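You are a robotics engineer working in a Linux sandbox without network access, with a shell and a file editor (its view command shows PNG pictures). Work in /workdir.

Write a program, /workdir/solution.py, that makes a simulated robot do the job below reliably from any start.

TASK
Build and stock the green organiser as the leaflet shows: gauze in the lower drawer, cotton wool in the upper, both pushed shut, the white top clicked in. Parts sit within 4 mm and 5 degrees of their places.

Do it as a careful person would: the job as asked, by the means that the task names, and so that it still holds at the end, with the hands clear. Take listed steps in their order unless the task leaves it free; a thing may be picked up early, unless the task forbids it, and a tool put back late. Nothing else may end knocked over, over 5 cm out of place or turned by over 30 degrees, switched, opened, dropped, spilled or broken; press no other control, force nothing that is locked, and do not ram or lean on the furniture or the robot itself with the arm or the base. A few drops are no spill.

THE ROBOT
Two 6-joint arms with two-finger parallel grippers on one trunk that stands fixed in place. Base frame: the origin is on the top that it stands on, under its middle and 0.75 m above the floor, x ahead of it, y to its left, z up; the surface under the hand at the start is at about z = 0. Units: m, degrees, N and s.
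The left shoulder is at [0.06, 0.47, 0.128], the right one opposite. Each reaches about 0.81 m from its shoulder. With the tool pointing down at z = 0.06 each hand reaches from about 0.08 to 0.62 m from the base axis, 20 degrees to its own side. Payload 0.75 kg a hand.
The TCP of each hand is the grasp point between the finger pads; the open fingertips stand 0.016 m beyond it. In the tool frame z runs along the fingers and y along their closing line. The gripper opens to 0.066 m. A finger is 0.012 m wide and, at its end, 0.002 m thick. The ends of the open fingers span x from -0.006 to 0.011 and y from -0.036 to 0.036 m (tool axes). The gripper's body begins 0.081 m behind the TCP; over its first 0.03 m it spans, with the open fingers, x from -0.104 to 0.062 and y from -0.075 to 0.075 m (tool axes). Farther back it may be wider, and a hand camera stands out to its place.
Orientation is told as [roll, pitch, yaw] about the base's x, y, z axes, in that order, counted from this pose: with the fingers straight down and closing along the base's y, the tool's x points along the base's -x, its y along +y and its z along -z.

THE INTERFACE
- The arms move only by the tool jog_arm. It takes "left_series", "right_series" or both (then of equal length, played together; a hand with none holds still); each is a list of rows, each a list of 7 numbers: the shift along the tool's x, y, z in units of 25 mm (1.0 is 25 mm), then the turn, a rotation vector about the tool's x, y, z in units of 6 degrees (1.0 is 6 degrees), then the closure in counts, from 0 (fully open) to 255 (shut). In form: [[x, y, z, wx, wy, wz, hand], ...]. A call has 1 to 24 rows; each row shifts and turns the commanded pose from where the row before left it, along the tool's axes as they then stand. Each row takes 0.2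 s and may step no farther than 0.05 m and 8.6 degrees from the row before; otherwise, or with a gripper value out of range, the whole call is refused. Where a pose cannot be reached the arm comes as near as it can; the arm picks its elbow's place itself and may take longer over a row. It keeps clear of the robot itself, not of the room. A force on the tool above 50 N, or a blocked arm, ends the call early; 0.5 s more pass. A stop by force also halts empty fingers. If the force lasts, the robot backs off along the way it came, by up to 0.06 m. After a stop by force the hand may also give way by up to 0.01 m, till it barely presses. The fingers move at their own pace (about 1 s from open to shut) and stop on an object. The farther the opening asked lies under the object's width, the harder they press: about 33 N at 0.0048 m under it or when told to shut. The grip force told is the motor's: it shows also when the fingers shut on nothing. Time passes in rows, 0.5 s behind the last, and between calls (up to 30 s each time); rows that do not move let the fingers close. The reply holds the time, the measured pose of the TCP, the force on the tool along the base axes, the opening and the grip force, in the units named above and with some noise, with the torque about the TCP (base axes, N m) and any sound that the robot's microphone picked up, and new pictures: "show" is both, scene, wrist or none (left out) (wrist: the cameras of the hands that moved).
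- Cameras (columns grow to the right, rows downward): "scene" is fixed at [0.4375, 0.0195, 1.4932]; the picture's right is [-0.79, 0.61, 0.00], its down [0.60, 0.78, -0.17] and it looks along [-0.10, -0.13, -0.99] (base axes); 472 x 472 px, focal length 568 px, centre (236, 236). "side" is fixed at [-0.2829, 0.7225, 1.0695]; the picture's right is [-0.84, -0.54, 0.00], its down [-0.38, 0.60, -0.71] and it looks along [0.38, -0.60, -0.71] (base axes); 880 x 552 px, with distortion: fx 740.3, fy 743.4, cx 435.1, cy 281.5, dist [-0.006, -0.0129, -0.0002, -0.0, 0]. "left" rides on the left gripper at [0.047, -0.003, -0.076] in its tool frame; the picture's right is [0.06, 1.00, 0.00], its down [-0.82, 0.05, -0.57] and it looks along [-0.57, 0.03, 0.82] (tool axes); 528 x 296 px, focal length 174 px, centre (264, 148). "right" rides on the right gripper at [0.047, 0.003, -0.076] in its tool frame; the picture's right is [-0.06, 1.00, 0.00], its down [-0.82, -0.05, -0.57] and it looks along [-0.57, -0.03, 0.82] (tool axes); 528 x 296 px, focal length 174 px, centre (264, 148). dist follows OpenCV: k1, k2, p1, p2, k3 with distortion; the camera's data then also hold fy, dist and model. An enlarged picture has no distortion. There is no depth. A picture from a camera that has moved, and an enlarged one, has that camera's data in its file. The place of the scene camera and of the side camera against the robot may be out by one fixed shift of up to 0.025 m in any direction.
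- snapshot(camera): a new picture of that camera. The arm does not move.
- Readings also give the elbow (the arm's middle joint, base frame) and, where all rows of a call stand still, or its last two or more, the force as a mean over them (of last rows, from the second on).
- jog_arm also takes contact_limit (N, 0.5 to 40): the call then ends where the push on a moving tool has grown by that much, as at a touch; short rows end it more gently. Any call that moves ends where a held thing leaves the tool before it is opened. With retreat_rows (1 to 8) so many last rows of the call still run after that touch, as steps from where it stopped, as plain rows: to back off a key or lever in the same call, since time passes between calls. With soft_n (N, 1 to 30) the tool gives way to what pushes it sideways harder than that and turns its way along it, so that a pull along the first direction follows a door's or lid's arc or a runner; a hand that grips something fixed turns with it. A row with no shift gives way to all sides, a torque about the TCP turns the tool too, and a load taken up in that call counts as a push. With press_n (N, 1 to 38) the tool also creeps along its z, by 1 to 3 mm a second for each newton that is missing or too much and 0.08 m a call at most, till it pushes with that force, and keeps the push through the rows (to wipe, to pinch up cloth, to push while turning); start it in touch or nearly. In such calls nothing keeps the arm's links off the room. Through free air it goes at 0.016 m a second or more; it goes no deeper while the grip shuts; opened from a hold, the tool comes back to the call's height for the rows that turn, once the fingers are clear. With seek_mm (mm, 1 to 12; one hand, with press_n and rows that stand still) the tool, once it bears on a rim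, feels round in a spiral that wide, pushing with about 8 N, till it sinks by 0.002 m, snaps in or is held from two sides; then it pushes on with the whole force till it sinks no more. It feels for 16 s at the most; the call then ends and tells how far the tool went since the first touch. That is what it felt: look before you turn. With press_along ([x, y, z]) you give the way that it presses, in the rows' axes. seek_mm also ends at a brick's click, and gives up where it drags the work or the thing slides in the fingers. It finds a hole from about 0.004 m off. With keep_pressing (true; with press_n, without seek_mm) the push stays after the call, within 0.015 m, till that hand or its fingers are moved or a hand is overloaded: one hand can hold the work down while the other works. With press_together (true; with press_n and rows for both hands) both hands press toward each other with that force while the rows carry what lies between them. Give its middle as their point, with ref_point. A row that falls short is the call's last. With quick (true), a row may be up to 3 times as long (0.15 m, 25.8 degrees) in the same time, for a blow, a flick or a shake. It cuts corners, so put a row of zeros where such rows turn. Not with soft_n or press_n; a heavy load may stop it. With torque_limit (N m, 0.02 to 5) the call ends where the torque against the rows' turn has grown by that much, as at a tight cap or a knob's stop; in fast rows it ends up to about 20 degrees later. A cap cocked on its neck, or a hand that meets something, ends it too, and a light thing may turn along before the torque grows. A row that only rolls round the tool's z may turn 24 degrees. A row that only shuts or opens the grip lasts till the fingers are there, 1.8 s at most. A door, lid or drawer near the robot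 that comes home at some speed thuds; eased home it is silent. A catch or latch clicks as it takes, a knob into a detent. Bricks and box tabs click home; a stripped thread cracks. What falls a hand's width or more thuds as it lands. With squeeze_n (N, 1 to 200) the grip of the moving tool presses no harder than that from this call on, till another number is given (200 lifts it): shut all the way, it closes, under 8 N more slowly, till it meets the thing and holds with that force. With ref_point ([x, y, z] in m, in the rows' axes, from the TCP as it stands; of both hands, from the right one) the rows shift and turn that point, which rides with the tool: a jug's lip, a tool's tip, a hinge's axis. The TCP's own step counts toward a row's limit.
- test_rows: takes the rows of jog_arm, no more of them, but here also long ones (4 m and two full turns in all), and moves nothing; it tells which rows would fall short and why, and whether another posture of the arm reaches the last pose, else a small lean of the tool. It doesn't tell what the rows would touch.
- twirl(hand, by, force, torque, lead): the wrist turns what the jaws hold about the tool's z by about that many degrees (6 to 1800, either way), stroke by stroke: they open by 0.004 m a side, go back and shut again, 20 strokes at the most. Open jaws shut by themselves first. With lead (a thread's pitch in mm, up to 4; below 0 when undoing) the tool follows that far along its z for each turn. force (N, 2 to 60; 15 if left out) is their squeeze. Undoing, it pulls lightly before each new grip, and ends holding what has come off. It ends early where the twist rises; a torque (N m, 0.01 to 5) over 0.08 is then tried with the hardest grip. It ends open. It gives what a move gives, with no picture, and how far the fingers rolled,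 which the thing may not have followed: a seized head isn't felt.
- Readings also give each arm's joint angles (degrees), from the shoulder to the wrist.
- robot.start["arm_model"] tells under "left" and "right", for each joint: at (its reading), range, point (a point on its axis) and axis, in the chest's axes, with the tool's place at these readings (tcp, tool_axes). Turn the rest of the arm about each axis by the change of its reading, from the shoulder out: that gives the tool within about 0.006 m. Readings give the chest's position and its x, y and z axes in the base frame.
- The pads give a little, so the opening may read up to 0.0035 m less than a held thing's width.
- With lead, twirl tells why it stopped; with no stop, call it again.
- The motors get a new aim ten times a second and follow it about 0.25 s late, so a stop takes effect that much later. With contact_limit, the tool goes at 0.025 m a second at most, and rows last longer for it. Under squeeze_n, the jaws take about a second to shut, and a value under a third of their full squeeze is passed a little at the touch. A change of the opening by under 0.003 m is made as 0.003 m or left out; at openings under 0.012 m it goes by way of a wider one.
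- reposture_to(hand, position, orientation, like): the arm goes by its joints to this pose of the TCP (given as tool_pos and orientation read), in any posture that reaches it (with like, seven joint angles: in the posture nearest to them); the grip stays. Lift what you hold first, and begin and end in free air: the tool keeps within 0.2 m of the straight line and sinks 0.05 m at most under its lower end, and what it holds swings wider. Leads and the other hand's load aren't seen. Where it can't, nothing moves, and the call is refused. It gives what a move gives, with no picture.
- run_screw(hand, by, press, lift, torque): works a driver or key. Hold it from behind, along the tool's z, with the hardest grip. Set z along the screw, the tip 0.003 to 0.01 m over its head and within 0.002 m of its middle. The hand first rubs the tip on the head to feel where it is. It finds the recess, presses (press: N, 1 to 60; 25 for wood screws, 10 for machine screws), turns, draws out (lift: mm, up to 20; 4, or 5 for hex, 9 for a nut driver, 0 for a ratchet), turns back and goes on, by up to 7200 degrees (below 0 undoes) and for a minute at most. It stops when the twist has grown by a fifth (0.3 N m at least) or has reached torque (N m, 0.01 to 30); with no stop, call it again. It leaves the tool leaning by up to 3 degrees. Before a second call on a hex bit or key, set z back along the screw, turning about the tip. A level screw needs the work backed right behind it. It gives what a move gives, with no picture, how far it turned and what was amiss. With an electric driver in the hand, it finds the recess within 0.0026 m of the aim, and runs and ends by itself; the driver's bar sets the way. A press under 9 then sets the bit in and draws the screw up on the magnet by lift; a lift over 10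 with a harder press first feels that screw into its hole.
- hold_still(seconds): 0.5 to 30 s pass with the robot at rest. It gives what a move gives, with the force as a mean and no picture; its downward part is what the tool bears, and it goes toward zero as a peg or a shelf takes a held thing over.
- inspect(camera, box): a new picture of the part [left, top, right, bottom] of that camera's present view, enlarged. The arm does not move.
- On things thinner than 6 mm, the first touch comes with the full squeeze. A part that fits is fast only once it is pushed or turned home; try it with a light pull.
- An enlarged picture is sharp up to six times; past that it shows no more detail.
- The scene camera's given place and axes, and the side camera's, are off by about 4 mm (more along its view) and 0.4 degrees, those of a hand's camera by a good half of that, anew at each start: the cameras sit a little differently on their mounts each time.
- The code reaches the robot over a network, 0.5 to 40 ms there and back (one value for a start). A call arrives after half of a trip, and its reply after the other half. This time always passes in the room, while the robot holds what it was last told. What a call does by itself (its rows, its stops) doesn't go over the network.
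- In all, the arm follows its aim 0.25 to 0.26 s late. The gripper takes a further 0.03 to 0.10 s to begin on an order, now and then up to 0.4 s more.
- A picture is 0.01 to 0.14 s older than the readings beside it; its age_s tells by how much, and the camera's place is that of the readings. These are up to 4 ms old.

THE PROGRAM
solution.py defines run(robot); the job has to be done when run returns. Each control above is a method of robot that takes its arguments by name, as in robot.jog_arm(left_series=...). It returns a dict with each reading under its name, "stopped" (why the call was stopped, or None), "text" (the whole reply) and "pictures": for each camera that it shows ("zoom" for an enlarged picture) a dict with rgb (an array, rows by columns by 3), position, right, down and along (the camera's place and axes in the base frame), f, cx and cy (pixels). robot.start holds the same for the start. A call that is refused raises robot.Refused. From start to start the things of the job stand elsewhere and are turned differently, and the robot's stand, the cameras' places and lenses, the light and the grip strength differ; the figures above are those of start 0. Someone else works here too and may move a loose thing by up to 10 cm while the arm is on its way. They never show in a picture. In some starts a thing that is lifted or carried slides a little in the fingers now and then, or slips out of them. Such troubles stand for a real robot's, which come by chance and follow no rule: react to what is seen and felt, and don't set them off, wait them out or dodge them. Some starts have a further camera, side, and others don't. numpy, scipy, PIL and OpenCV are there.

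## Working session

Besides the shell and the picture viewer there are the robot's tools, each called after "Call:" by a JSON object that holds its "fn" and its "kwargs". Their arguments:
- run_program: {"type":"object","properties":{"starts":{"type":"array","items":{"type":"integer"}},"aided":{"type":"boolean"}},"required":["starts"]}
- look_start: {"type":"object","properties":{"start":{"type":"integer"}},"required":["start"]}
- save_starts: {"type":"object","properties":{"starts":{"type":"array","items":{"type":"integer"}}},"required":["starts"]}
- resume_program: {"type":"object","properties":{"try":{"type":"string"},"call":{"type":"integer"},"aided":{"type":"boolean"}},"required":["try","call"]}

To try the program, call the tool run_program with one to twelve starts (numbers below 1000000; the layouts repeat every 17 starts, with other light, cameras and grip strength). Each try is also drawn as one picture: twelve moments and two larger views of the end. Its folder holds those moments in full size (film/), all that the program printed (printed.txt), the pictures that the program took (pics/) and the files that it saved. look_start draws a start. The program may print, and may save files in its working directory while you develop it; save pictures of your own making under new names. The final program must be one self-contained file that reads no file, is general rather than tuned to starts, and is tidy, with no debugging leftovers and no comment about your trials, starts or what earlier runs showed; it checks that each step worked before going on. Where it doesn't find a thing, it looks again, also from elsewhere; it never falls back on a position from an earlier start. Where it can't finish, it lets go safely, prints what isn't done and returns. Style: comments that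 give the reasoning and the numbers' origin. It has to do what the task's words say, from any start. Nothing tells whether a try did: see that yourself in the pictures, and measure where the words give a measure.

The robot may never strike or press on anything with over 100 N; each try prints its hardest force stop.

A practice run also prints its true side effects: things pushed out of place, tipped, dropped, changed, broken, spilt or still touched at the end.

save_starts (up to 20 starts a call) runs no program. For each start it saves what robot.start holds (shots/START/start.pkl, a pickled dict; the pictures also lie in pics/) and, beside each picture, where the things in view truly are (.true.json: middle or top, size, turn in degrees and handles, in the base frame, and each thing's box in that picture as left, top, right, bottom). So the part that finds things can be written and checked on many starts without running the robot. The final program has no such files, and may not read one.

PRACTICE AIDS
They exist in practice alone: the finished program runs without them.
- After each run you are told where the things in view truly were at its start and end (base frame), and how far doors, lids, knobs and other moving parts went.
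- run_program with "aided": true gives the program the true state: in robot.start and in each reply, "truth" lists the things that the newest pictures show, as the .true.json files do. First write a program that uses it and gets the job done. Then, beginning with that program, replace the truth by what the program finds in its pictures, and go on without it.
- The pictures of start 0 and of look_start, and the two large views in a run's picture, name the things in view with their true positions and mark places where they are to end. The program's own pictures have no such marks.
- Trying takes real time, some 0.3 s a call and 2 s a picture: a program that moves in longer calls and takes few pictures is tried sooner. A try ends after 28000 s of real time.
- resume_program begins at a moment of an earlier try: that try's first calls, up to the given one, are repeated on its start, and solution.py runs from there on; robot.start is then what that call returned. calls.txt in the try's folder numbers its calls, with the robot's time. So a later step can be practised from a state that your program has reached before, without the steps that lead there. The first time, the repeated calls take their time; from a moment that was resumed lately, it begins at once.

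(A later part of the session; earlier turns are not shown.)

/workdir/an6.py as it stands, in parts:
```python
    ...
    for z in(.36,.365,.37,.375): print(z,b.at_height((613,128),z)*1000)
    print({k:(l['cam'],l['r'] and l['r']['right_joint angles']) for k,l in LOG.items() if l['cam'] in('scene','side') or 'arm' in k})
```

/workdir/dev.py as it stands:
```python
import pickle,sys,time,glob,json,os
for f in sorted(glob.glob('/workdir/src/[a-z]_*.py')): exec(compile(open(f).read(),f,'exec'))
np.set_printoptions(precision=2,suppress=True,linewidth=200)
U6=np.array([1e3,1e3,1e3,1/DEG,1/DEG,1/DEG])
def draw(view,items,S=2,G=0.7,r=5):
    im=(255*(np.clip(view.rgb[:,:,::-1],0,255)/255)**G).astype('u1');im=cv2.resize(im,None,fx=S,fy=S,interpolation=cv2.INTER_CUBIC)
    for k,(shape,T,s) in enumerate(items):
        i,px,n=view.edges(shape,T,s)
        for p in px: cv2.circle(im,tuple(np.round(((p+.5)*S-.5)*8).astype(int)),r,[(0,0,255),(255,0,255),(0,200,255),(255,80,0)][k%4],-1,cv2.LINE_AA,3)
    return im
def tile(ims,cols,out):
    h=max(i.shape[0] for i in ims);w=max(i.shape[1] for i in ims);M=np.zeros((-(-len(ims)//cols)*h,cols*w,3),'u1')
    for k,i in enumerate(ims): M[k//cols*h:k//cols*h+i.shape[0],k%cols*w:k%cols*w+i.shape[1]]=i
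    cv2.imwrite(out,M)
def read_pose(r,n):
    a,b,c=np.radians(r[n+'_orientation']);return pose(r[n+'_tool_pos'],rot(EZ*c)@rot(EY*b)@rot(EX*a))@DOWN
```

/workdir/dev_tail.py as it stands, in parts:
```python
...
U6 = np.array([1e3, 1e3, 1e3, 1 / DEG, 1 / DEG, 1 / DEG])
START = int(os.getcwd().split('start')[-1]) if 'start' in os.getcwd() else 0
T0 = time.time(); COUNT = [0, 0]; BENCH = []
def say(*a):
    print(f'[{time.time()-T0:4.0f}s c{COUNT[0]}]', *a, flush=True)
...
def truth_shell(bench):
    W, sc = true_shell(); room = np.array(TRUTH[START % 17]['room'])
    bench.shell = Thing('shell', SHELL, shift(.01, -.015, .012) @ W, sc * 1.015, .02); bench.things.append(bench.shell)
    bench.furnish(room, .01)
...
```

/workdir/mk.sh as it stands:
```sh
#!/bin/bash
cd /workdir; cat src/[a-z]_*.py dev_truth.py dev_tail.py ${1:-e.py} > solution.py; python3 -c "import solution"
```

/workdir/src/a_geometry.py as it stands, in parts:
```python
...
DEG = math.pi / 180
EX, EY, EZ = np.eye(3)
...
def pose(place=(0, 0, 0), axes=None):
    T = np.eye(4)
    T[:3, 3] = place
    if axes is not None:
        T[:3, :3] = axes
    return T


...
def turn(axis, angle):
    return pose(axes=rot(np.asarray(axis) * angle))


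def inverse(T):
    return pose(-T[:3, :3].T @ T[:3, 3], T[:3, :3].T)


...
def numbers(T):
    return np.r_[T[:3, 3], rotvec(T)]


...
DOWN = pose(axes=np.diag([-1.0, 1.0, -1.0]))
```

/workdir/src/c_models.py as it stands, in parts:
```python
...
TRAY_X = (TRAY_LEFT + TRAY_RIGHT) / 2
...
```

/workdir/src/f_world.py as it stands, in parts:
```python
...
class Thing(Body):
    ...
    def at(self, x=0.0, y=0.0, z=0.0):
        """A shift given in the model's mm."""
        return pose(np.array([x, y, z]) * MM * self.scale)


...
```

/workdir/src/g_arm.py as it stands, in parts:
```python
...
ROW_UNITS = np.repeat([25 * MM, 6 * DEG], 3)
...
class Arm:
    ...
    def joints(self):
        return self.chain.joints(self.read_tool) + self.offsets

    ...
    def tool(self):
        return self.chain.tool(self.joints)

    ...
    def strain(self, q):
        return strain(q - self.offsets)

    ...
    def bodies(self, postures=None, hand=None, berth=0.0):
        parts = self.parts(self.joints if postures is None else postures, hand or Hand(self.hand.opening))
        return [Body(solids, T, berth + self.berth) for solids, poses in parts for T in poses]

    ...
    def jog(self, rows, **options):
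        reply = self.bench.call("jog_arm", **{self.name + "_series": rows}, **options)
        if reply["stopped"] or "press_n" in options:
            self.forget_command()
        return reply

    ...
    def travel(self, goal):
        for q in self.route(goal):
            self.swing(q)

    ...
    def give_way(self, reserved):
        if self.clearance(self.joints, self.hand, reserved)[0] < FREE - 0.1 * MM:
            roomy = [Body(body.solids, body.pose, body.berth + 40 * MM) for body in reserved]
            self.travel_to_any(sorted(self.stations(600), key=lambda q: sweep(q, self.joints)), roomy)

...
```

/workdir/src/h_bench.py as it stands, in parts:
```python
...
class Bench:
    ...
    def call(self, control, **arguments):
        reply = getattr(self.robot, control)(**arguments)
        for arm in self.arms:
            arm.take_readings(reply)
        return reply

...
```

```bash
cd /workdir && cat > t.py <<'E'
from dev import *
M=pickle.load(open('runs/010_start1/moves.pkl','rb'))
pa=None
for m in M:
    if 46<m['call']<100 or 112<m['call']<135:
        print(m['call'],len(m['path']),'want',(m['path'][-1]-m['q0'])/DEG,'daim',(m['aim']-pa)/DEG,'got',(m['q1']-m['q0'])/DEG,'aim-q',(m['aim']-m['q1'])/DEG)
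    pa=m['aim']
E
python3 t.py
```

```text
47 1 want [-0.23  0.18  0.    0.26  0.24 -0.24] daim [-0.23  0.16  0.    0.28  0.18 -0.61] got [-0.22  0.23 -0.05  0.23  0.36 -0.14] aim-q [-0.19  0.1  -0.19  0.31 -0.16 -0.36]
48 1 want [-0.31 -0.81  0.83  0.72 -0.23 -0.44] daim [-0.3  -2.03  1.66  0.71 -0.59 -0.41] got [-0.34 -0.64  0.75  0.7  -0.22 -0.3 ] aim-q [-0.15 -1.3   0.72  0.32 -0.53 -0.46]
49 1 want [-0.02 -0.11  0.    0.1   0.09 -0.19] daim [ 0.   -0.06  0.    0.09  0.49 -0.15] got [-0.03 -0.31  0.37  0.08 -0.   -0.03] aim-q [-0.13 -1.05  0.35  0.33 -0.04 -0.58]
50 1 want [ 0.23 -0.07  0.   -0.34 -0.33  0.08] daim [ 0.43 -0.13  0.   -0.41 -0.75  0.53] got [ 0.23  0.02  0.03 -0.16 -0.17  0.04] aim-q [ 0.08 -1.2   0.32  0.08 -0.62 -0.09]
51 1 want [-0.17  0.12 -0.31  0.1   0.16 -0.14] daim [-0.41  1.38 -0.84  0.21  0.61 -0.55] got [-0.04  0.15 -0.27 -0.    0.11 -0.04] aim-q [-0.29  0.03 -0.26  0.29 -0.13 -0.61]
52 1 want [-0.1  -0.07  0.    0.05 -0.   -0.07] daim [-0.06 -1.3   0.    0.02 -0.   -0.04] got [-0.15 -0.17 -0.11  0.04  0.06 -0.15] aim-q [-0.2  -1.1  -0.14  0.28 -0.19 -0.5 ]
53 1 want [ 0.03  0.43 -0.53  0.32  0.29 -0.05] daim [ 0.25  1.64 -0.63  0.31  0.33 -0.07] got [ 0.08  0.2  -0.26  0.06 -0.02 -0.23] aim-q [-0.03  0.34 -0.52  0.53  0.17 -0.35]
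54 1 want [ 0.11  0.02  0.   -0.01 -0.01  0.35] daim [ 0.12 -0.04  0.    0.    0.    0.7 ] got [-0.01  0.16 -0.26  0.14  0.07  0.38] aim-q [ 0.1   0.14 -0.26  0.39  0.1  -0.03]
55 1 want [-0.03  0.05  0.    0.1   0.21 -0.19] daim [-0.31  0.09  0.    0.16  0.19 -0.58] got [ 0.    0.3  -0.37  0.17  0.7  -0.4 ] aim-q [-0.21 -0.07  0.1   0.38 -0.41 -0.21]
56 1 want [-0.05 -0.23  0.35 -0.05 -0.46  0.19] daim [-0.04 -1.39  0.71 -0.09 -0.71  0.53] got [-0.08 -0.15  0.15  0.03 -0.72  0.11] aim-q [-0.17 -1.31  0.66  0.26 -0.4   0.21]
57 1 want [-0.08  0.07  0.    0.1   0.49 -0.04] daim [-0.09  1.33  0.    0.19  0.81 -0.46] got [-0.17  0.07 -0.06  0.23  0.53 -0.19] aim-q [-0.09 -0.06  0.72  0.22 -0.12 -0.06]
58 1 want [ 0.62 -1.16  1.58 -0.82 -1.52  0.97] daim [ 0.83 -2.4   1.46 -0.84 -1.91  1.33] got [ 0.6  -1.11  1.48 -0.63 -1.58  1.14] aim-q [ 0.14 -1.34  0.7   0.01 -0.45  0.12]
59 1 want [-0.05  0.02  0.   -0.09  0.17 -0.24] daim [-0.29  1.28  0.   -0.03  0.56 -0.59] got [-0.2  -0.07  0.28  0.02  0.29 -0.21] aim-q [ 0.05  0.01  0.42 -0.03 -0.18 -0.26]
60 1 want [ 0.33 -0.11  0.   -0.38 -0.44  0.16] daim [ 0.52 -1.38 -0.   -0.35 -0.8   0.57] got [ 0.57 -0.08 -0.02 -0.63 -0.59  0.53] aim-q [ 0.   -1.29  0.44  0.25 -0.4  -0.22]
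61 1 want [-0.25 -0.02  0.    0.27  0.17 -0.39] daim [-0.42  0.    0.    0.25  0.52 -0.67] got [-0.27 -0.23  0.12  0.1   0.17 -0.68] aim-q [-0.14 -1.06  0.32  0.4  -0.05 -0.21]
62 1 want [ 0.09  0.13  0.    0.05 -0.14  0.38] daim [ 0.33  1.15  0.    0.   -0.54  0.69] got [-0.    0.01  0.01  0.03 -0.24  0.4 ] aim-q [ 0.19  0.08  0.3   0.38 -0.34  0.08]
63 1 want [-0.1   0.03  0.    0.33  0.24 -0.19] daim [-0.37 -0.01  0.    0.32  0.61 -0.58] got [-0.03  0.01 -0.02  0.22  0.04  0.05] aim-q [-0.16  0.06  0.32  0.48  0.24 -0.55]
64 1 want [-0.09  0.03  0.    0.13  0.23 -0.25] daim [-0.07  0.02 -0.    0.1   0.17 -0.18] got [-0.04  0.14  0.02  0.31  0.81 -0.57] aim-q [-0.18 -0.06  0.3   0.26 -0.4  -0.16]
65 1 want [-0.04 -0.12  0.   -0.2  -0.6   0.33] daim [-0.02 -1.33  0.   -0.21 -0.82  0.64] got [-0.06 -0.28 -0.04 -0.01 -1.04  0.24] aim-q [-0.15 -1.11  0.35  0.07 -0.19  0.24]
66 1 want [-0.    0.19  0.   -0.14  0.49  0.06] daim [ 0.    1.38 -0.   -0.09  0.76  0.04] got [-0.01 -0.03  0.05 -0.13  0.5   0.31] aim-q [-0.14  0.31  0.3   0.12  0.07 -0.04]
67 1 want [ 0.03  0.18  0.   -0.05 -0.06 -0.21] daim [ 0.26  0.12  0.   -0.05 -0.46 -0.54] got [ 0.01  0.3  -0.09 -0.08 -0.27 -0.19] aim-q [ 0.11  0.12  0.39  0.15 -0.11 -0.39]
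68 1 want [ 0.17  0.37 -0.66 -0.12  0.6   0.4 ] daim [ 0.17  0.41 -1.27 -0.12  0.93  0.81] got [ 0.16  0.39 -0.4  -0.25  0.7   0.19] aim-q [ 0.12  0.14 -0.48  0.27  0.12  0.23]
69 1 want [ 0.17 -0.2   0.   -0.12 -0.39  0.38] daim [ 0.16 -1.43  0.   -0.16 -0.76  0.32] got [ 0.09 -0.08 -0.21 -0.05 -0.35  0.5 ] aim-q [ 0.19 -1.21 -0.27  0.16 -0.29  0.05]
70 1 want [-0.05  0.03  0.    0.13  0.2  -0.26] daim [-0.31  1.31  0.    0.22  0.61 -0.62] got [ 0.04  0.09 -0.03  0.11  0.5  -0.47] aim-q [-0.16  0.01 -0.24  0.27 -0.18 -0.1 ]
71 1 want [-0.11 -0.03  0.    0.06 -0.27  0.19] daim [-0.08 -1.26  0.    0.05 -0.58  0.53] got [-0.23  0.05 -0.1   0.23 -0.28  0.05] aim-q [-0.02 -1.3  -0.14  0.09 -0.48  0.38]
72 1 want [ 0.06 -0.01  0.   -0.07  0.12  0.08] daim [ 0.26  0.   -0.   -0.08  0.52  0.03] got [ 0.19 -0.16  0.04 -0.11 -0.09  0.3 ] aim-q [ 0.06 -1.14 -0.18  0.12  0.12  0.11]
73 1 want [ 0.03 -0.17  0.51 -0.19 -0.64  0.38] daim [ 0.07 -0.3   1.19 -0.2  -1.1   0.44] got [ 0.17 -0.21  0.37 -0.29 -0.47  0.7 ] aim-q [-0.05 -1.23  0.64  0.21 -0.5  -0.14]
74 1 want [-0.23  0.15  0.    0.24 -0.   -0.42] daim [-0.43  1.37  0.    0.27  0.   -0.73] got [-0.37  0.03  0.07  0.21 -0.21 -0.39] aim-q [-0.1   0.11  0.57  0.28 -0.29 -0.48]
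75 1 want [ 0.19  0.06  0.   -0.04  0.13  0.02] daim [ 0.38  0.03 -0.   -0.11  0.36  0.43] got [0.1  0.11 0.19 0.08 0.12 0.09] aim-q [ 0.18  0.03  0.38  0.1  -0.04 -0.13]
76 1 want [ 0.2  -0.18  0.   -0.3  -0.2   0.06] daim [ 0.17 -1.41  0.   -0.27 -0.61  0.08] got [ 0.22 -0.04  0.02 -0.19 -0.23 -0.05] aim-q [ 0.13 -1.34  0.36  0.02 -0.42  0.01]
77 1 want [-0.01 -0.16  0.   -0.13  0.01  0.13] daim [ 0.   -0.11 -0.   -0.1   0.    0.09] got [ 0.01 -0.01 -0.07 -0.14  0.1   0.13] aim-q [ 0.12 -1.45  0.43  0.06 -0.52 -0.03]
78 1 want [ 0.08 -0.03  0.   -0.29  0.89  1.52] daim [ 0.1   0.02  0.   -0.3   1.38  1.51] got [ 0.15 -0.39  0.03 -0.48  0.67  1.59] aim-q [ 0.07 -1.04  0.4   0.25  0.2  -0.11]
79 1 want [-0.05  0.35  0.    0.16  0.19 -0.06] daim [-0.27  1.48  0.    0.16  0.13 -0.44] got [-0.09  0.22  0.12  0.29  0.33 -0.62] aim-q [-0.11  0.22  0.28  0.12 -0.    0.08]
80 1 want [ 0.12  0.04  0.   -0.26 -0.26  0.64] daim [ 0.34  0.   -0.   -0.28 -0.63  0.88] got [ 0.05  0.08  0.04 -0.21 -0.37  0.77] aim-q [ 0.19  0.14  0.24  0.04 -0.26  0.18]
81 1 want [ 0.09 -0.07  0.   -0.1   0.06 -0.1 ] daim [ 0.07 -1.3   0.   -0.08  0.43 -0.46] got [ 0.25  0.08 -0.03 -0.28  0.01  0.18] aim-q [ 0.01 -1.24  0.27  0.24  0.16 -0.45]
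82 1 want [-0.18 -0.13  0.    0.21  0.08 -0.3 ] daim [-0.37 -0.08 -0.    0.22  0.07 -0.21] got [-0.02 -0.11  0.06  0.    0.05 -0.22] aim-q [-0.34 -1.21  0.22  0.46  0.17 -0.45]
83 1 want [-0.48 -0.02  0.    0.81  0.41 -0.26] daim [-0.43  0.    0.    0.75  0.4  -0.24] got [-0.61  0.   -0.    0.79  0.63 -0.29] aim-q [-0.16 -1.22  0.22  0.42 -0.05 -0.4 ]
84 1 want [ 0.13 -0.02  0.    0.02 -0.22  0.03] daim [ 0.33  0.   -0.    0.02 -0.55  0.42] got [-0.01 -0.04  0.04  0.28 -0.06 -0.04] aim-q [ 0.19 -1.18  0.18  0.15 -0.55  0.06]
85 1 want [ 0.17 -0.    0.   -0.29 -0.2   0.09] daim [ 0.13  0.   -0.   -0.28 -0.15  0.07] got [ 0.05 -0.05 -0.12 -0.03 -0.33  0.05] aim-q [ 0.27 -1.12  0.3  -0.09 -0.37  0.08]
86 1 want [ 0.05  0.13  0.   -0.13  0.26 -0.04] daim [ 0.01  1.29  0.   -0.06  0.62 -0.45] got [ 0.25  0.04 -0.06 -0.33  0.16 -0.12] aim-q [ 0.03  0.13  0.36  0.19  0.09 -0.25]
87 1 want [-0.24  0.14  0.    0.26  0.16  0.04] daim [-0.42  0.11  0.    0.26  0.13  0.41] got [-0.29  0.36  0.13  0.26  0.4   0.09] aim-q [-0.1  -0.12  0.23  0.18 -0.18  0.07]
88 1 want [ 0.47 -0.68  0.67 -0.21 -1.73 -0.09] daim [ 0.69 -1.85  1.03 -0.27 -2.06 -0.47] got [ 0.65 -0.53  0.42 -0.35 -1.55 -0.12] aim-q [-0.05 -1.45  0.84  0.27 -0.69 -0.27]
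89 1 want [-0.33  0.03  0.    0.4   0.1  -0.14] daim [-0.52  1.31  0.    0.42  0.55 -0.15] got [-0.46 -0.06  0.19  0.53 -0.03 -0.22] aim-q [-0.1  -0.08  0.65  0.15 -0.11 -0.2 ]
90 1 want [ 0.26 -0.06  0.   -0.34 -0.09  0.23] daim [ 0.46 -1.32  0.   -0.36 -0.53  0.6 ] got [ 0.15 -0.25  0.21 -0.2  -0.21  0.17] aim-q [ 0.2  -1.15  0.44 -0.   -0.43  0.23]
91 1 want [ 0.24  0.04  0.   -0.35 -0.12  0.2 ] daim [ 0.21  1.23  0.   -0.31 -0.15  0.19] got [ 0.34 -0.01  0.12 -0.43 -0.38  0.29] aim-q [ 0.07  0.09  0.32  0.12 -0.21  0.13]
92 1 want [-0.02 -0.03  0.   -0.05  0.12  0.  ] daim [-0.23 -1.28 -0.   -0.07  0.45  0.  ] got [-0.04 -0.1   0.09 -0.09  0.32  0.27] aim-q [-0.12 -1.09  0.24  0.13 -0.08 -0.14]
93 1 want [-0.27  0.56 -0.49  0.39  0.11 -0.66] daim [-0.28  1.78 -0.86  0.44  0.17 -0.77] got [-0.12  0.68 -0.43  0.13  0.31 -0.64] aim-q [-0.28 -0.   -0.19  0.44 -0.21 -0.27]
94 1 want [-0.12 -0.17  0.    0.2  -0.26  0.02] daim [-0.07 -1.37 -0.    0.13 -0.6  -0.  ] got [-0.22  0.01 -0.05  0.31 -0.24 -0.25] aim-q [-0.13 -1.38 -0.14  0.26 -0.57 -0.02]
95 1 want [ 0.07 -0.14  0.   -0.05  0.04  0.23] daim [ 0.28 -0.09 -0.   -0.08  0.45  0.39] got [ 0.   -0.25 -0.08 -0.06  0.05  0.01] aim-q [ 0.14 -1.22 -0.06  0.24 -0.18  0.36]
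96 1 want [0.02 0.17 0.   0.09 0.08 0.16] daim [0.   1.37 0.   0.15 0.08 0.1 ] got [0.27 0.05 0.05 0.01 0.04 0.77] aim-q [-0.13  0.1  -0.1   0.38 -0.13 -0.32]
97 1 want [-0.23  0.08  0.    0.03 -0.01 -0.57] daim [-0.21  0.05 -0.    0.01  0.   -0.79] got [-0.01  0.01  0.03  0.01 -0.03 -0.51] aim-q [-0.34  0.14 -0.13  0.37 -0.1  -0.6 ]
98 1 want [-0.76 -0.12  0.5   1.27  0.55 -0.28] daim [-0.7  -1.38  1.36  1.27  0.51 -0.26] got [-0.9   0.03  0.65  1.27  0.52 -0.55] aim-q [-0.14 -1.26  0.58  0.37 -0.12 -0.31]
99 1 want [ 0.23 -0.25  0.   -0.15 -0.14  0.38] daim [ 0.43 -0.21  0.   -0.21 -0.55  0.7 ] got [ 0.26 -0.46  0.22 -0.   -0.49  0.15] aim-q [ 0.04 -1.01  0.36  0.16 -0.18  0.24]
113 3 want [-0.21  0.44  1.97  0.09 -2.19 -0.58] daim [-0.39  0.4   2.85  0.13 -2.6  -0.84] got [-0.43  0.46  1.92  0.19 -2.22 -1.17] aim-q [-0.06  0.17  0.58  0.2  -0.32 -0.04]
114 1 want [ 0.19  0.01  0.   -0.05  0.08  0.55] daim [ 0.36  0.   -0.   -0.08  0.47  0.77] got [ 0.09  0.06  0.09 -0.03  0.04  0.59] aim-q [0.21 0.11 0.5  0.15 0.11 0.14]
115 1 want [ 0.16 -0.12  0.   -0.11 -0.06  0.02] daim [ 0.13 -1.29  0.   -0.1  -0.47 -0.  ] got [ 0.24 -0.05  0.04 -0.03  0.21  0.26] aim-q [ 0.09 -1.14  0.45  0.07 -0.58 -0.12]
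116 1 want [-0.06 -0.11  0.   -0.12 -0.33 -0.2 ] daim [-0.27 -0.08  0.   -0.1  -0.24 -0.33] got [-0.04 -0.09  0.09 -0.11 -0.2  -0.03] aim-q [-0.14 -1.13  0.36  0.08 -0.62 -0.42]
117 1 want [ 0.04 -0.09  0.   -0.11 -0.24 -0.1 ] daim [ 0.29 -0.09  0.   -0.11 -0.2  -0.05] got [ 0.05 -0.07 -0.03 -0.19 -0.51 -0.23] aim-q [ 0.1  -1.15  0.38  0.17 -0.32 -0.24]
118 1 want [-0.02 -0.    0.    0.1   0.3   0.11] daim [-0.26  0.    0.    0.14  0.62  0.47] got [-0.01 -0.08  0.02  0.14  0.39  0.18] aim-q [-0.15 -1.06  0.36  0.17 -0.09  0.06]
119 6 want [-0.11  1.32  4.14  0.18 -5.34 -0.46] daim [-0.11  2.48  4.35  0.19 -5.71 -0.84] got [-0.01  1.13  4.38  0.03 -5.65 -0.17] aim-q [-0.25  0.29  0.33  0.34 -0.15 -0.61]
120 7 want [-0.1  -1.23 -6.46  0.09  7.94  0.09] daim [-0.06 -2.53 -7.29  0.03  8.25  0.56] got [-0.14 -1.14 -6.42  0.02  8.   -0.09] aim-q [-0.17 -1.1  -0.53  0.35  0.1   0.04]
121 1 want [ 0.06 -0.12  0.    0.04 -0.1   0.2 ] daim [ 0.28 -0.09  0.    0.02 -0.48  0.15] got [ 0.15 -0.01 -0.31 -0.05  0.04  0.17] aim-q [-0.03 -1.18 -0.22  0.42 -0.42  0.02]
122 1 want [-0.29  0.13  0.    0.42  0.23 -0.19] daim [-0.51  1.41 -0.    0.39  0.67 -0.6 ] got [-0.37 -0.   -0.    0.47  0.22 -0.33] aim-q [-0.17  0.23 -0.22  0.34  0.03 -0.26]
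123 1 want [ 0.07  0.14  0.   -0.05  0.01  0.13] daim [ 0.29  0.1  -0.   -0.09  0.    0.49] got [ 0.14  0.12  0.07 -0.03  0.03  0.15] aim-q [-0.02  0.2  -0.29  0.28  0.    0.09]
124 1 want [-0.03 -0.03  0.   -0.09 -0.09  0.03] daim [-0.25 -1.28 -0.   -0.08 -0.47  0.04] got [-0.01  0.06 -0.09 -0.03 -0.12  0.09] aim-q [-0.26 -1.14 -0.2   0.22 -0.34  0.03]
125 1 want [-0.08 -0.03  0.    0.03  0.13 -0.12] daim [-0.07 -0.    0.    0.11  0.52 -0.51] got [-0.16 -0.03  0.05  0.11  0.19 -0.16] aim-q [-0.18 -1.11 -0.25  0.22 -0.01 -0.31]
126 2 want [ 0.27  0.07  2.16 -0.38 -2.61  0.15] daim [ 0.49  1.31  2.78 -0.42 -2.99  0.54] got [ 0.15  0.16  1.84 -0.06 -2.42  0.04] aim-q [ 0.16  0.04  0.7  -0.13 -0.58  0.2 ]
127 1 want [ 0.12 -0.09  0.32 -0.32 -0.19  0.12] daim [ 0.09 -1.3   0.23 -0.22 -0.13  0.08] got [ 0.18 -0.14  0.58 -0.5  -0.43  0.25] aim-q [ 0.06 -1.12  0.34  0.15 -0.28  0.02]
128 1 want [ 0.11 -0.15  0.   -0.09 -0.07  0.07] daim [ 0.13 -0.16 -0.   -0.15 -0.14  0.11] got [ 0.11 -0.16  0.08 -0.14 -0.26  0.13] aim-q [ 0.08 -1.12  0.26  0.14 -0.17  0.  ]
129 1 want [-0.17  0.21 -0.34  0.32  0.5  -0.26] daim [-0.41  1.45 -1.08  0.37  0.84 -0.65] got [-0.22  0.15 -0.39  0.25  0.8  -0.74] aim-q [-0.11  0.18 -0.44  0.26 -0.13  0.1 ]
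130 1 want [ 0.02  0.1   0.    0.12 -0.25  0.44] daim [ 0.25  0.08  0.    0.1  -0.56  0.7 ] got [ 0.14  0.15 -0.1  -0.02 -0.58  0.73] aim-q [-0.    0.11 -0.34  0.39 -0.11  0.06]
131 1 want [-0.19  0.03  0.    0.26  0.45 -0.37] daim [-0.39  0.04  0.    0.21  0.75 -0.68] got [-0.15 -0.01  0.06  0.17  0.43 -0.17] aim-q [-0.24  0.17 -0.39  0.43  0.21 -0.45]
132 5 want [ 0.06  1.05  4.4  -0.01 -5.59 -0.36] daim [ 0.3   1.04  5.25 -0.   -5.99 -0.3 ] got [-0.02  0.82  4.58  0.17 -5.55 -0.43] aim-q [ 0.08  0.39  0.27  0.26 -0.24 -0.32]
133 1 want [ 0.19  0.1   0.   -0.37 -0.25  0.23] daim [ 0.17  0.03  0.   -0.28 -0.24  0.6 ] got [ 0.24  0.33 -0.   -0.17 -0.09  0.28] aim-q [ 0.01  0.09  0.28  0.15 -0.39  0.01]
134 1 want [-0.05 -0.22  0.   -0.19 -0.16 -0.05] daim [-0.27 -1.39  0.   -0.14 -0.11 -0.44] got [ 0.01 -0.07 -0.05 -0.2  -0.13  0.06] aim-q [-0.27 -1.23  0.32  0.21 -0.37 -0.49]
```

```bash
cd /workdir && cat > e.py <<'E'
def main(robot):
    bench=Bench(robot);truth_shell(bench)
    L,R=bench.arms;sh=bench.shell
    G=sh.pose@sh.at(TRAY_X,-100,190)@DOWN@turn(EZ,math.pi)
    if R.strain(R.chain.joints(G))>1: G=G@turn(EZ,math.pi)
    q=R.chain.joints(G);L.give_way(R.bodies(q));R.travel(q)
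    q0=R.joints;T0=R.tool
    def rep(n): say(n,(R.joints-q0)/DEG,numbers(inverse(T0)@R.tool)*U6,robot.last['time'],robot.last['right_joint angles'])
    def step(d,extra=0):
        T=R.chain.tool(R.chain.joints(R.command)+np.array(d)*DEG);r=[*map(float,numbers(inverse(R.command)@T)/ROW_UNITS),0];R.command=T;R.jog([r]+[[0.]*6+[0]]*extra)
    for i in range(5): bench.call('hold_still',seconds=.5);rep('hold')
    for i in range(6): R.jog([[0.]*6+[0]]);rep('zero')
    for i in range(8): step([1e-3*(-1)**i,0,0,0,0,0]);rep('tiny')
    for j in range(6):
        step(np.eye(6)[j]*2);rep(f'big{j}')
        for i in range(2): bench.call('hold_still',seconds=.5);rep('hold')
        for i in range(10): step(np.eye(6)[j]*.05,START%2*4);rep(f'j{j}')
        for i in range(2): bench.call('hold_still',seconds=.5);rep('hold')
E
./mk.sh
```

```text
(no output)
```

Call:
{"fn": "run_program", "kwargs": {"starts": [1,4]}}

```text
start 1: the program ran to its end; ended at 145 s after 113 calls; force stops 0; side effects: none; picture: runs/011_start1/film.png
truly, at the start (base frame, m): green organiser shell middle [0.387, -0.067, 0.049], turned -89.0 degrees; tall long divider middle [0.326, -0.334, 0.04], turned -90.0 degrees; low long divider middle [0.271, -0.334, 0.029], turned -90.0 degrees; tall short divider middle [0.216, -0.402, 0.037], turned -90.0 degrees; low short divider middle [0.215, -0.264, 0.027], turned -90.0 degrees; low short divider middle [0.216, -0.333, 0.027], turned -90.0 degrees; surgical spirit bottle middle [0.277, -0.481, 0.055], turned 156.0 degrees; green drawer middle [0.268, 0.237, 0.027], turned -91.0 degrees; green drawer middle [0.2, 0.066, 0.025], turned 13.0 degrees; gauze pack middle [0.514, 0.144, 0.017], turned -59.0 degrees; folded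 cotton wool middle [0.446, 0.326, 0.017], turned 2.0 degrees; organiser top middle [0.434, -0.397, 0.015], turned -160.0 degrees; binder clip middle [0.277, -0.483, 0.396], turned -9.0 degrees; binder clip jaw middle [0.276, -0.49, 0.404], turned to -0.0 degrees (shut 0.0, open 40.0); white plastic pouch middle [0.314, 0.447, 0.005]; muscle gel tube middle [0.338, -0.565, 0.443], turned -179.0 degrees
truly, at the end (base frame, m): green organiser shell middle [0.387, -0.067, 0.049], turned -89.0 degrees; tall long divider middle [0.326, -0.334, 0.04], turned -90.0 degrees; low long divider middle [0.271, -0.334, 0.029], turned -90.0 degrees; tall short divider middle [0.216, -0.402, 0.037], turned -90.0 degrees; low short divider middle [0.215, -0.264, 0.027], turned -90.0 degrees; low short divider middle [0.216, -0.333, 0.027], turned -90.0 degrees; surgical spirit bottle middle [0.277, -0.481, 0.055], turned 156.0 degrees; green drawer middle [0.268, 0.237, 0.027], turned -91.0 degrees; green drawer middle [0.2, 0.066, 0.025], turned 13.0 degrees; gauze pack middle [0.514, 0.144, 0.017], turned -59.0 degrees; folded cotton wool middle [0.446, 0.326, 0.017], turned 2.0 degrees; organiser top middle [0.434, -0.397, 0.015], turned -160.0 degrees; white plastic pouch middle [0.314, 0.447, 0.005]; divider board middle [0.331, -0.334, 0.009], turned -90.0 degrees; drawer board middle [0.364, 0.2, 0.003], turned -91.0 degrees; organiser leaflet middle [0.638, -0.241, 0.132], turned -87.0 degrees
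truly, parts that move: binder clip jaw turns from 0 (shut) to 40 (open) degrees: -0 at the start, -0 to -0 on the way, -0 at the end

start 4: the program ran to its end; ended at 100 s after 113 calls; force stops 0; side effects: none; picture: runs/011_start4/film.png
truly, at the start (base frame, m): green organiser shell middle [0.36, -0.057, 0.05], turned -86.0 degrees; tall long divider middle [0.326, -0.351, 0.041], turned -86.0 degrees; low long divider middle [0.271, -0.355, 0.029], turned -86.0 degrees; tall short divider middle [0.22, -0.426, 0.038], turned -86.0 degrees; low short divider middle [0.21, -0.288, 0.028], turned -86.0 degrees; low short divider middle [0.215, -0.357, 0.028], turned -86.0 degrees; surgical spirit bottle middle [0.457, -0.243, 0.063], turned 3.0 degrees; green drawer middle [0.316, 0.279, 0.028], turned -93.0 degrees; green drawer middle [0.134, 0.017, 0.019], turned -22.0 degrees; gauze pack middle [0.494, 0.292, 0.018], turned 74.0 degrees; folded cotton wool middle [0.338, 0.153, 0.02], turned 163.0 degrees; organiser top middle [0.438, -0.367, 0.015], turned 78.0 degrees; binder clip middle [0.275, -0.498, 0.396], turned -10.0 degrees; binder clip jaw middle [0.273, -0.505, 0.404], turned to -0.0 degrees (shut 0.0, open 40.0); drawer board middle [0.385, 0.218, 0.003], turned -93.0 degrees; divider board middle [0.331, -0.351, 0.009], turned -86.0 degrees
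truly, at the end (base frame, m): green organiser shell middle [0.36, -0.057, 0.05], turned -86.0 degrees; tall long divider middle [0.326, -0.351, 0.041], turned -86.0 degrees; low long divider middle [0.271, -0.355, 0.029], turned -86.0 degrees; tall short divider middle [0.22, -0.426, 0.038], turned -86.0 degrees; low short divider middle [0.21, -0.288, 0.028], turned -86.0 degrees; low short divider middle [0.215, -0.357, 0.028], turned -86.0 degrees; surgical spirit bottle middle [0.457, -0.243, 0.063], turned 3.0 degrees; green drawer middle [0.316, 0.279, 0.028], turned -93.0 degrees; green drawer middle [0.134, 0.017, 0.019], turned -22.0 degrees; gauze pack middle [0.494, 0.292, 0.018], turned 74.0 degrees; folded cotton wool middle [0.338, 0.153, 0.02], turned 163.0 degrees; organiser top middle [0.438, -0.367, 0.015], turned 78.0 degrees; upper organiser drawer middle [0.687, 0.175, 0.062], slid to -0.0 (shut 0.0, open 0.122); drawer board middle [0.385, 0.218, 0.003], turned -93.0 degrees; desk organiser middle [0.689, 0.099, 0.05], turned -91.0 degrees; lower organiser drawer middle [0.686, 0.175, 0.015], slid to 0.0014 (shut 0.0, open 0.122)
truly, parts that move: binder clip jaw turns from 0 (shut) to 40 (open) degrees: -0 at the start, -0 to -0 on the way, -0 at the end; upper organiser drawer slides from 0 (shut) to 122 (open) mm: -0 at the start, -0 to -0 on the way, -0 at the end; lower organiser drawer slides from 0 (shut) to 122 (open) mm: 1.4 at the start, 1.4 to 1.4 on the way, 1.4 at the end
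```

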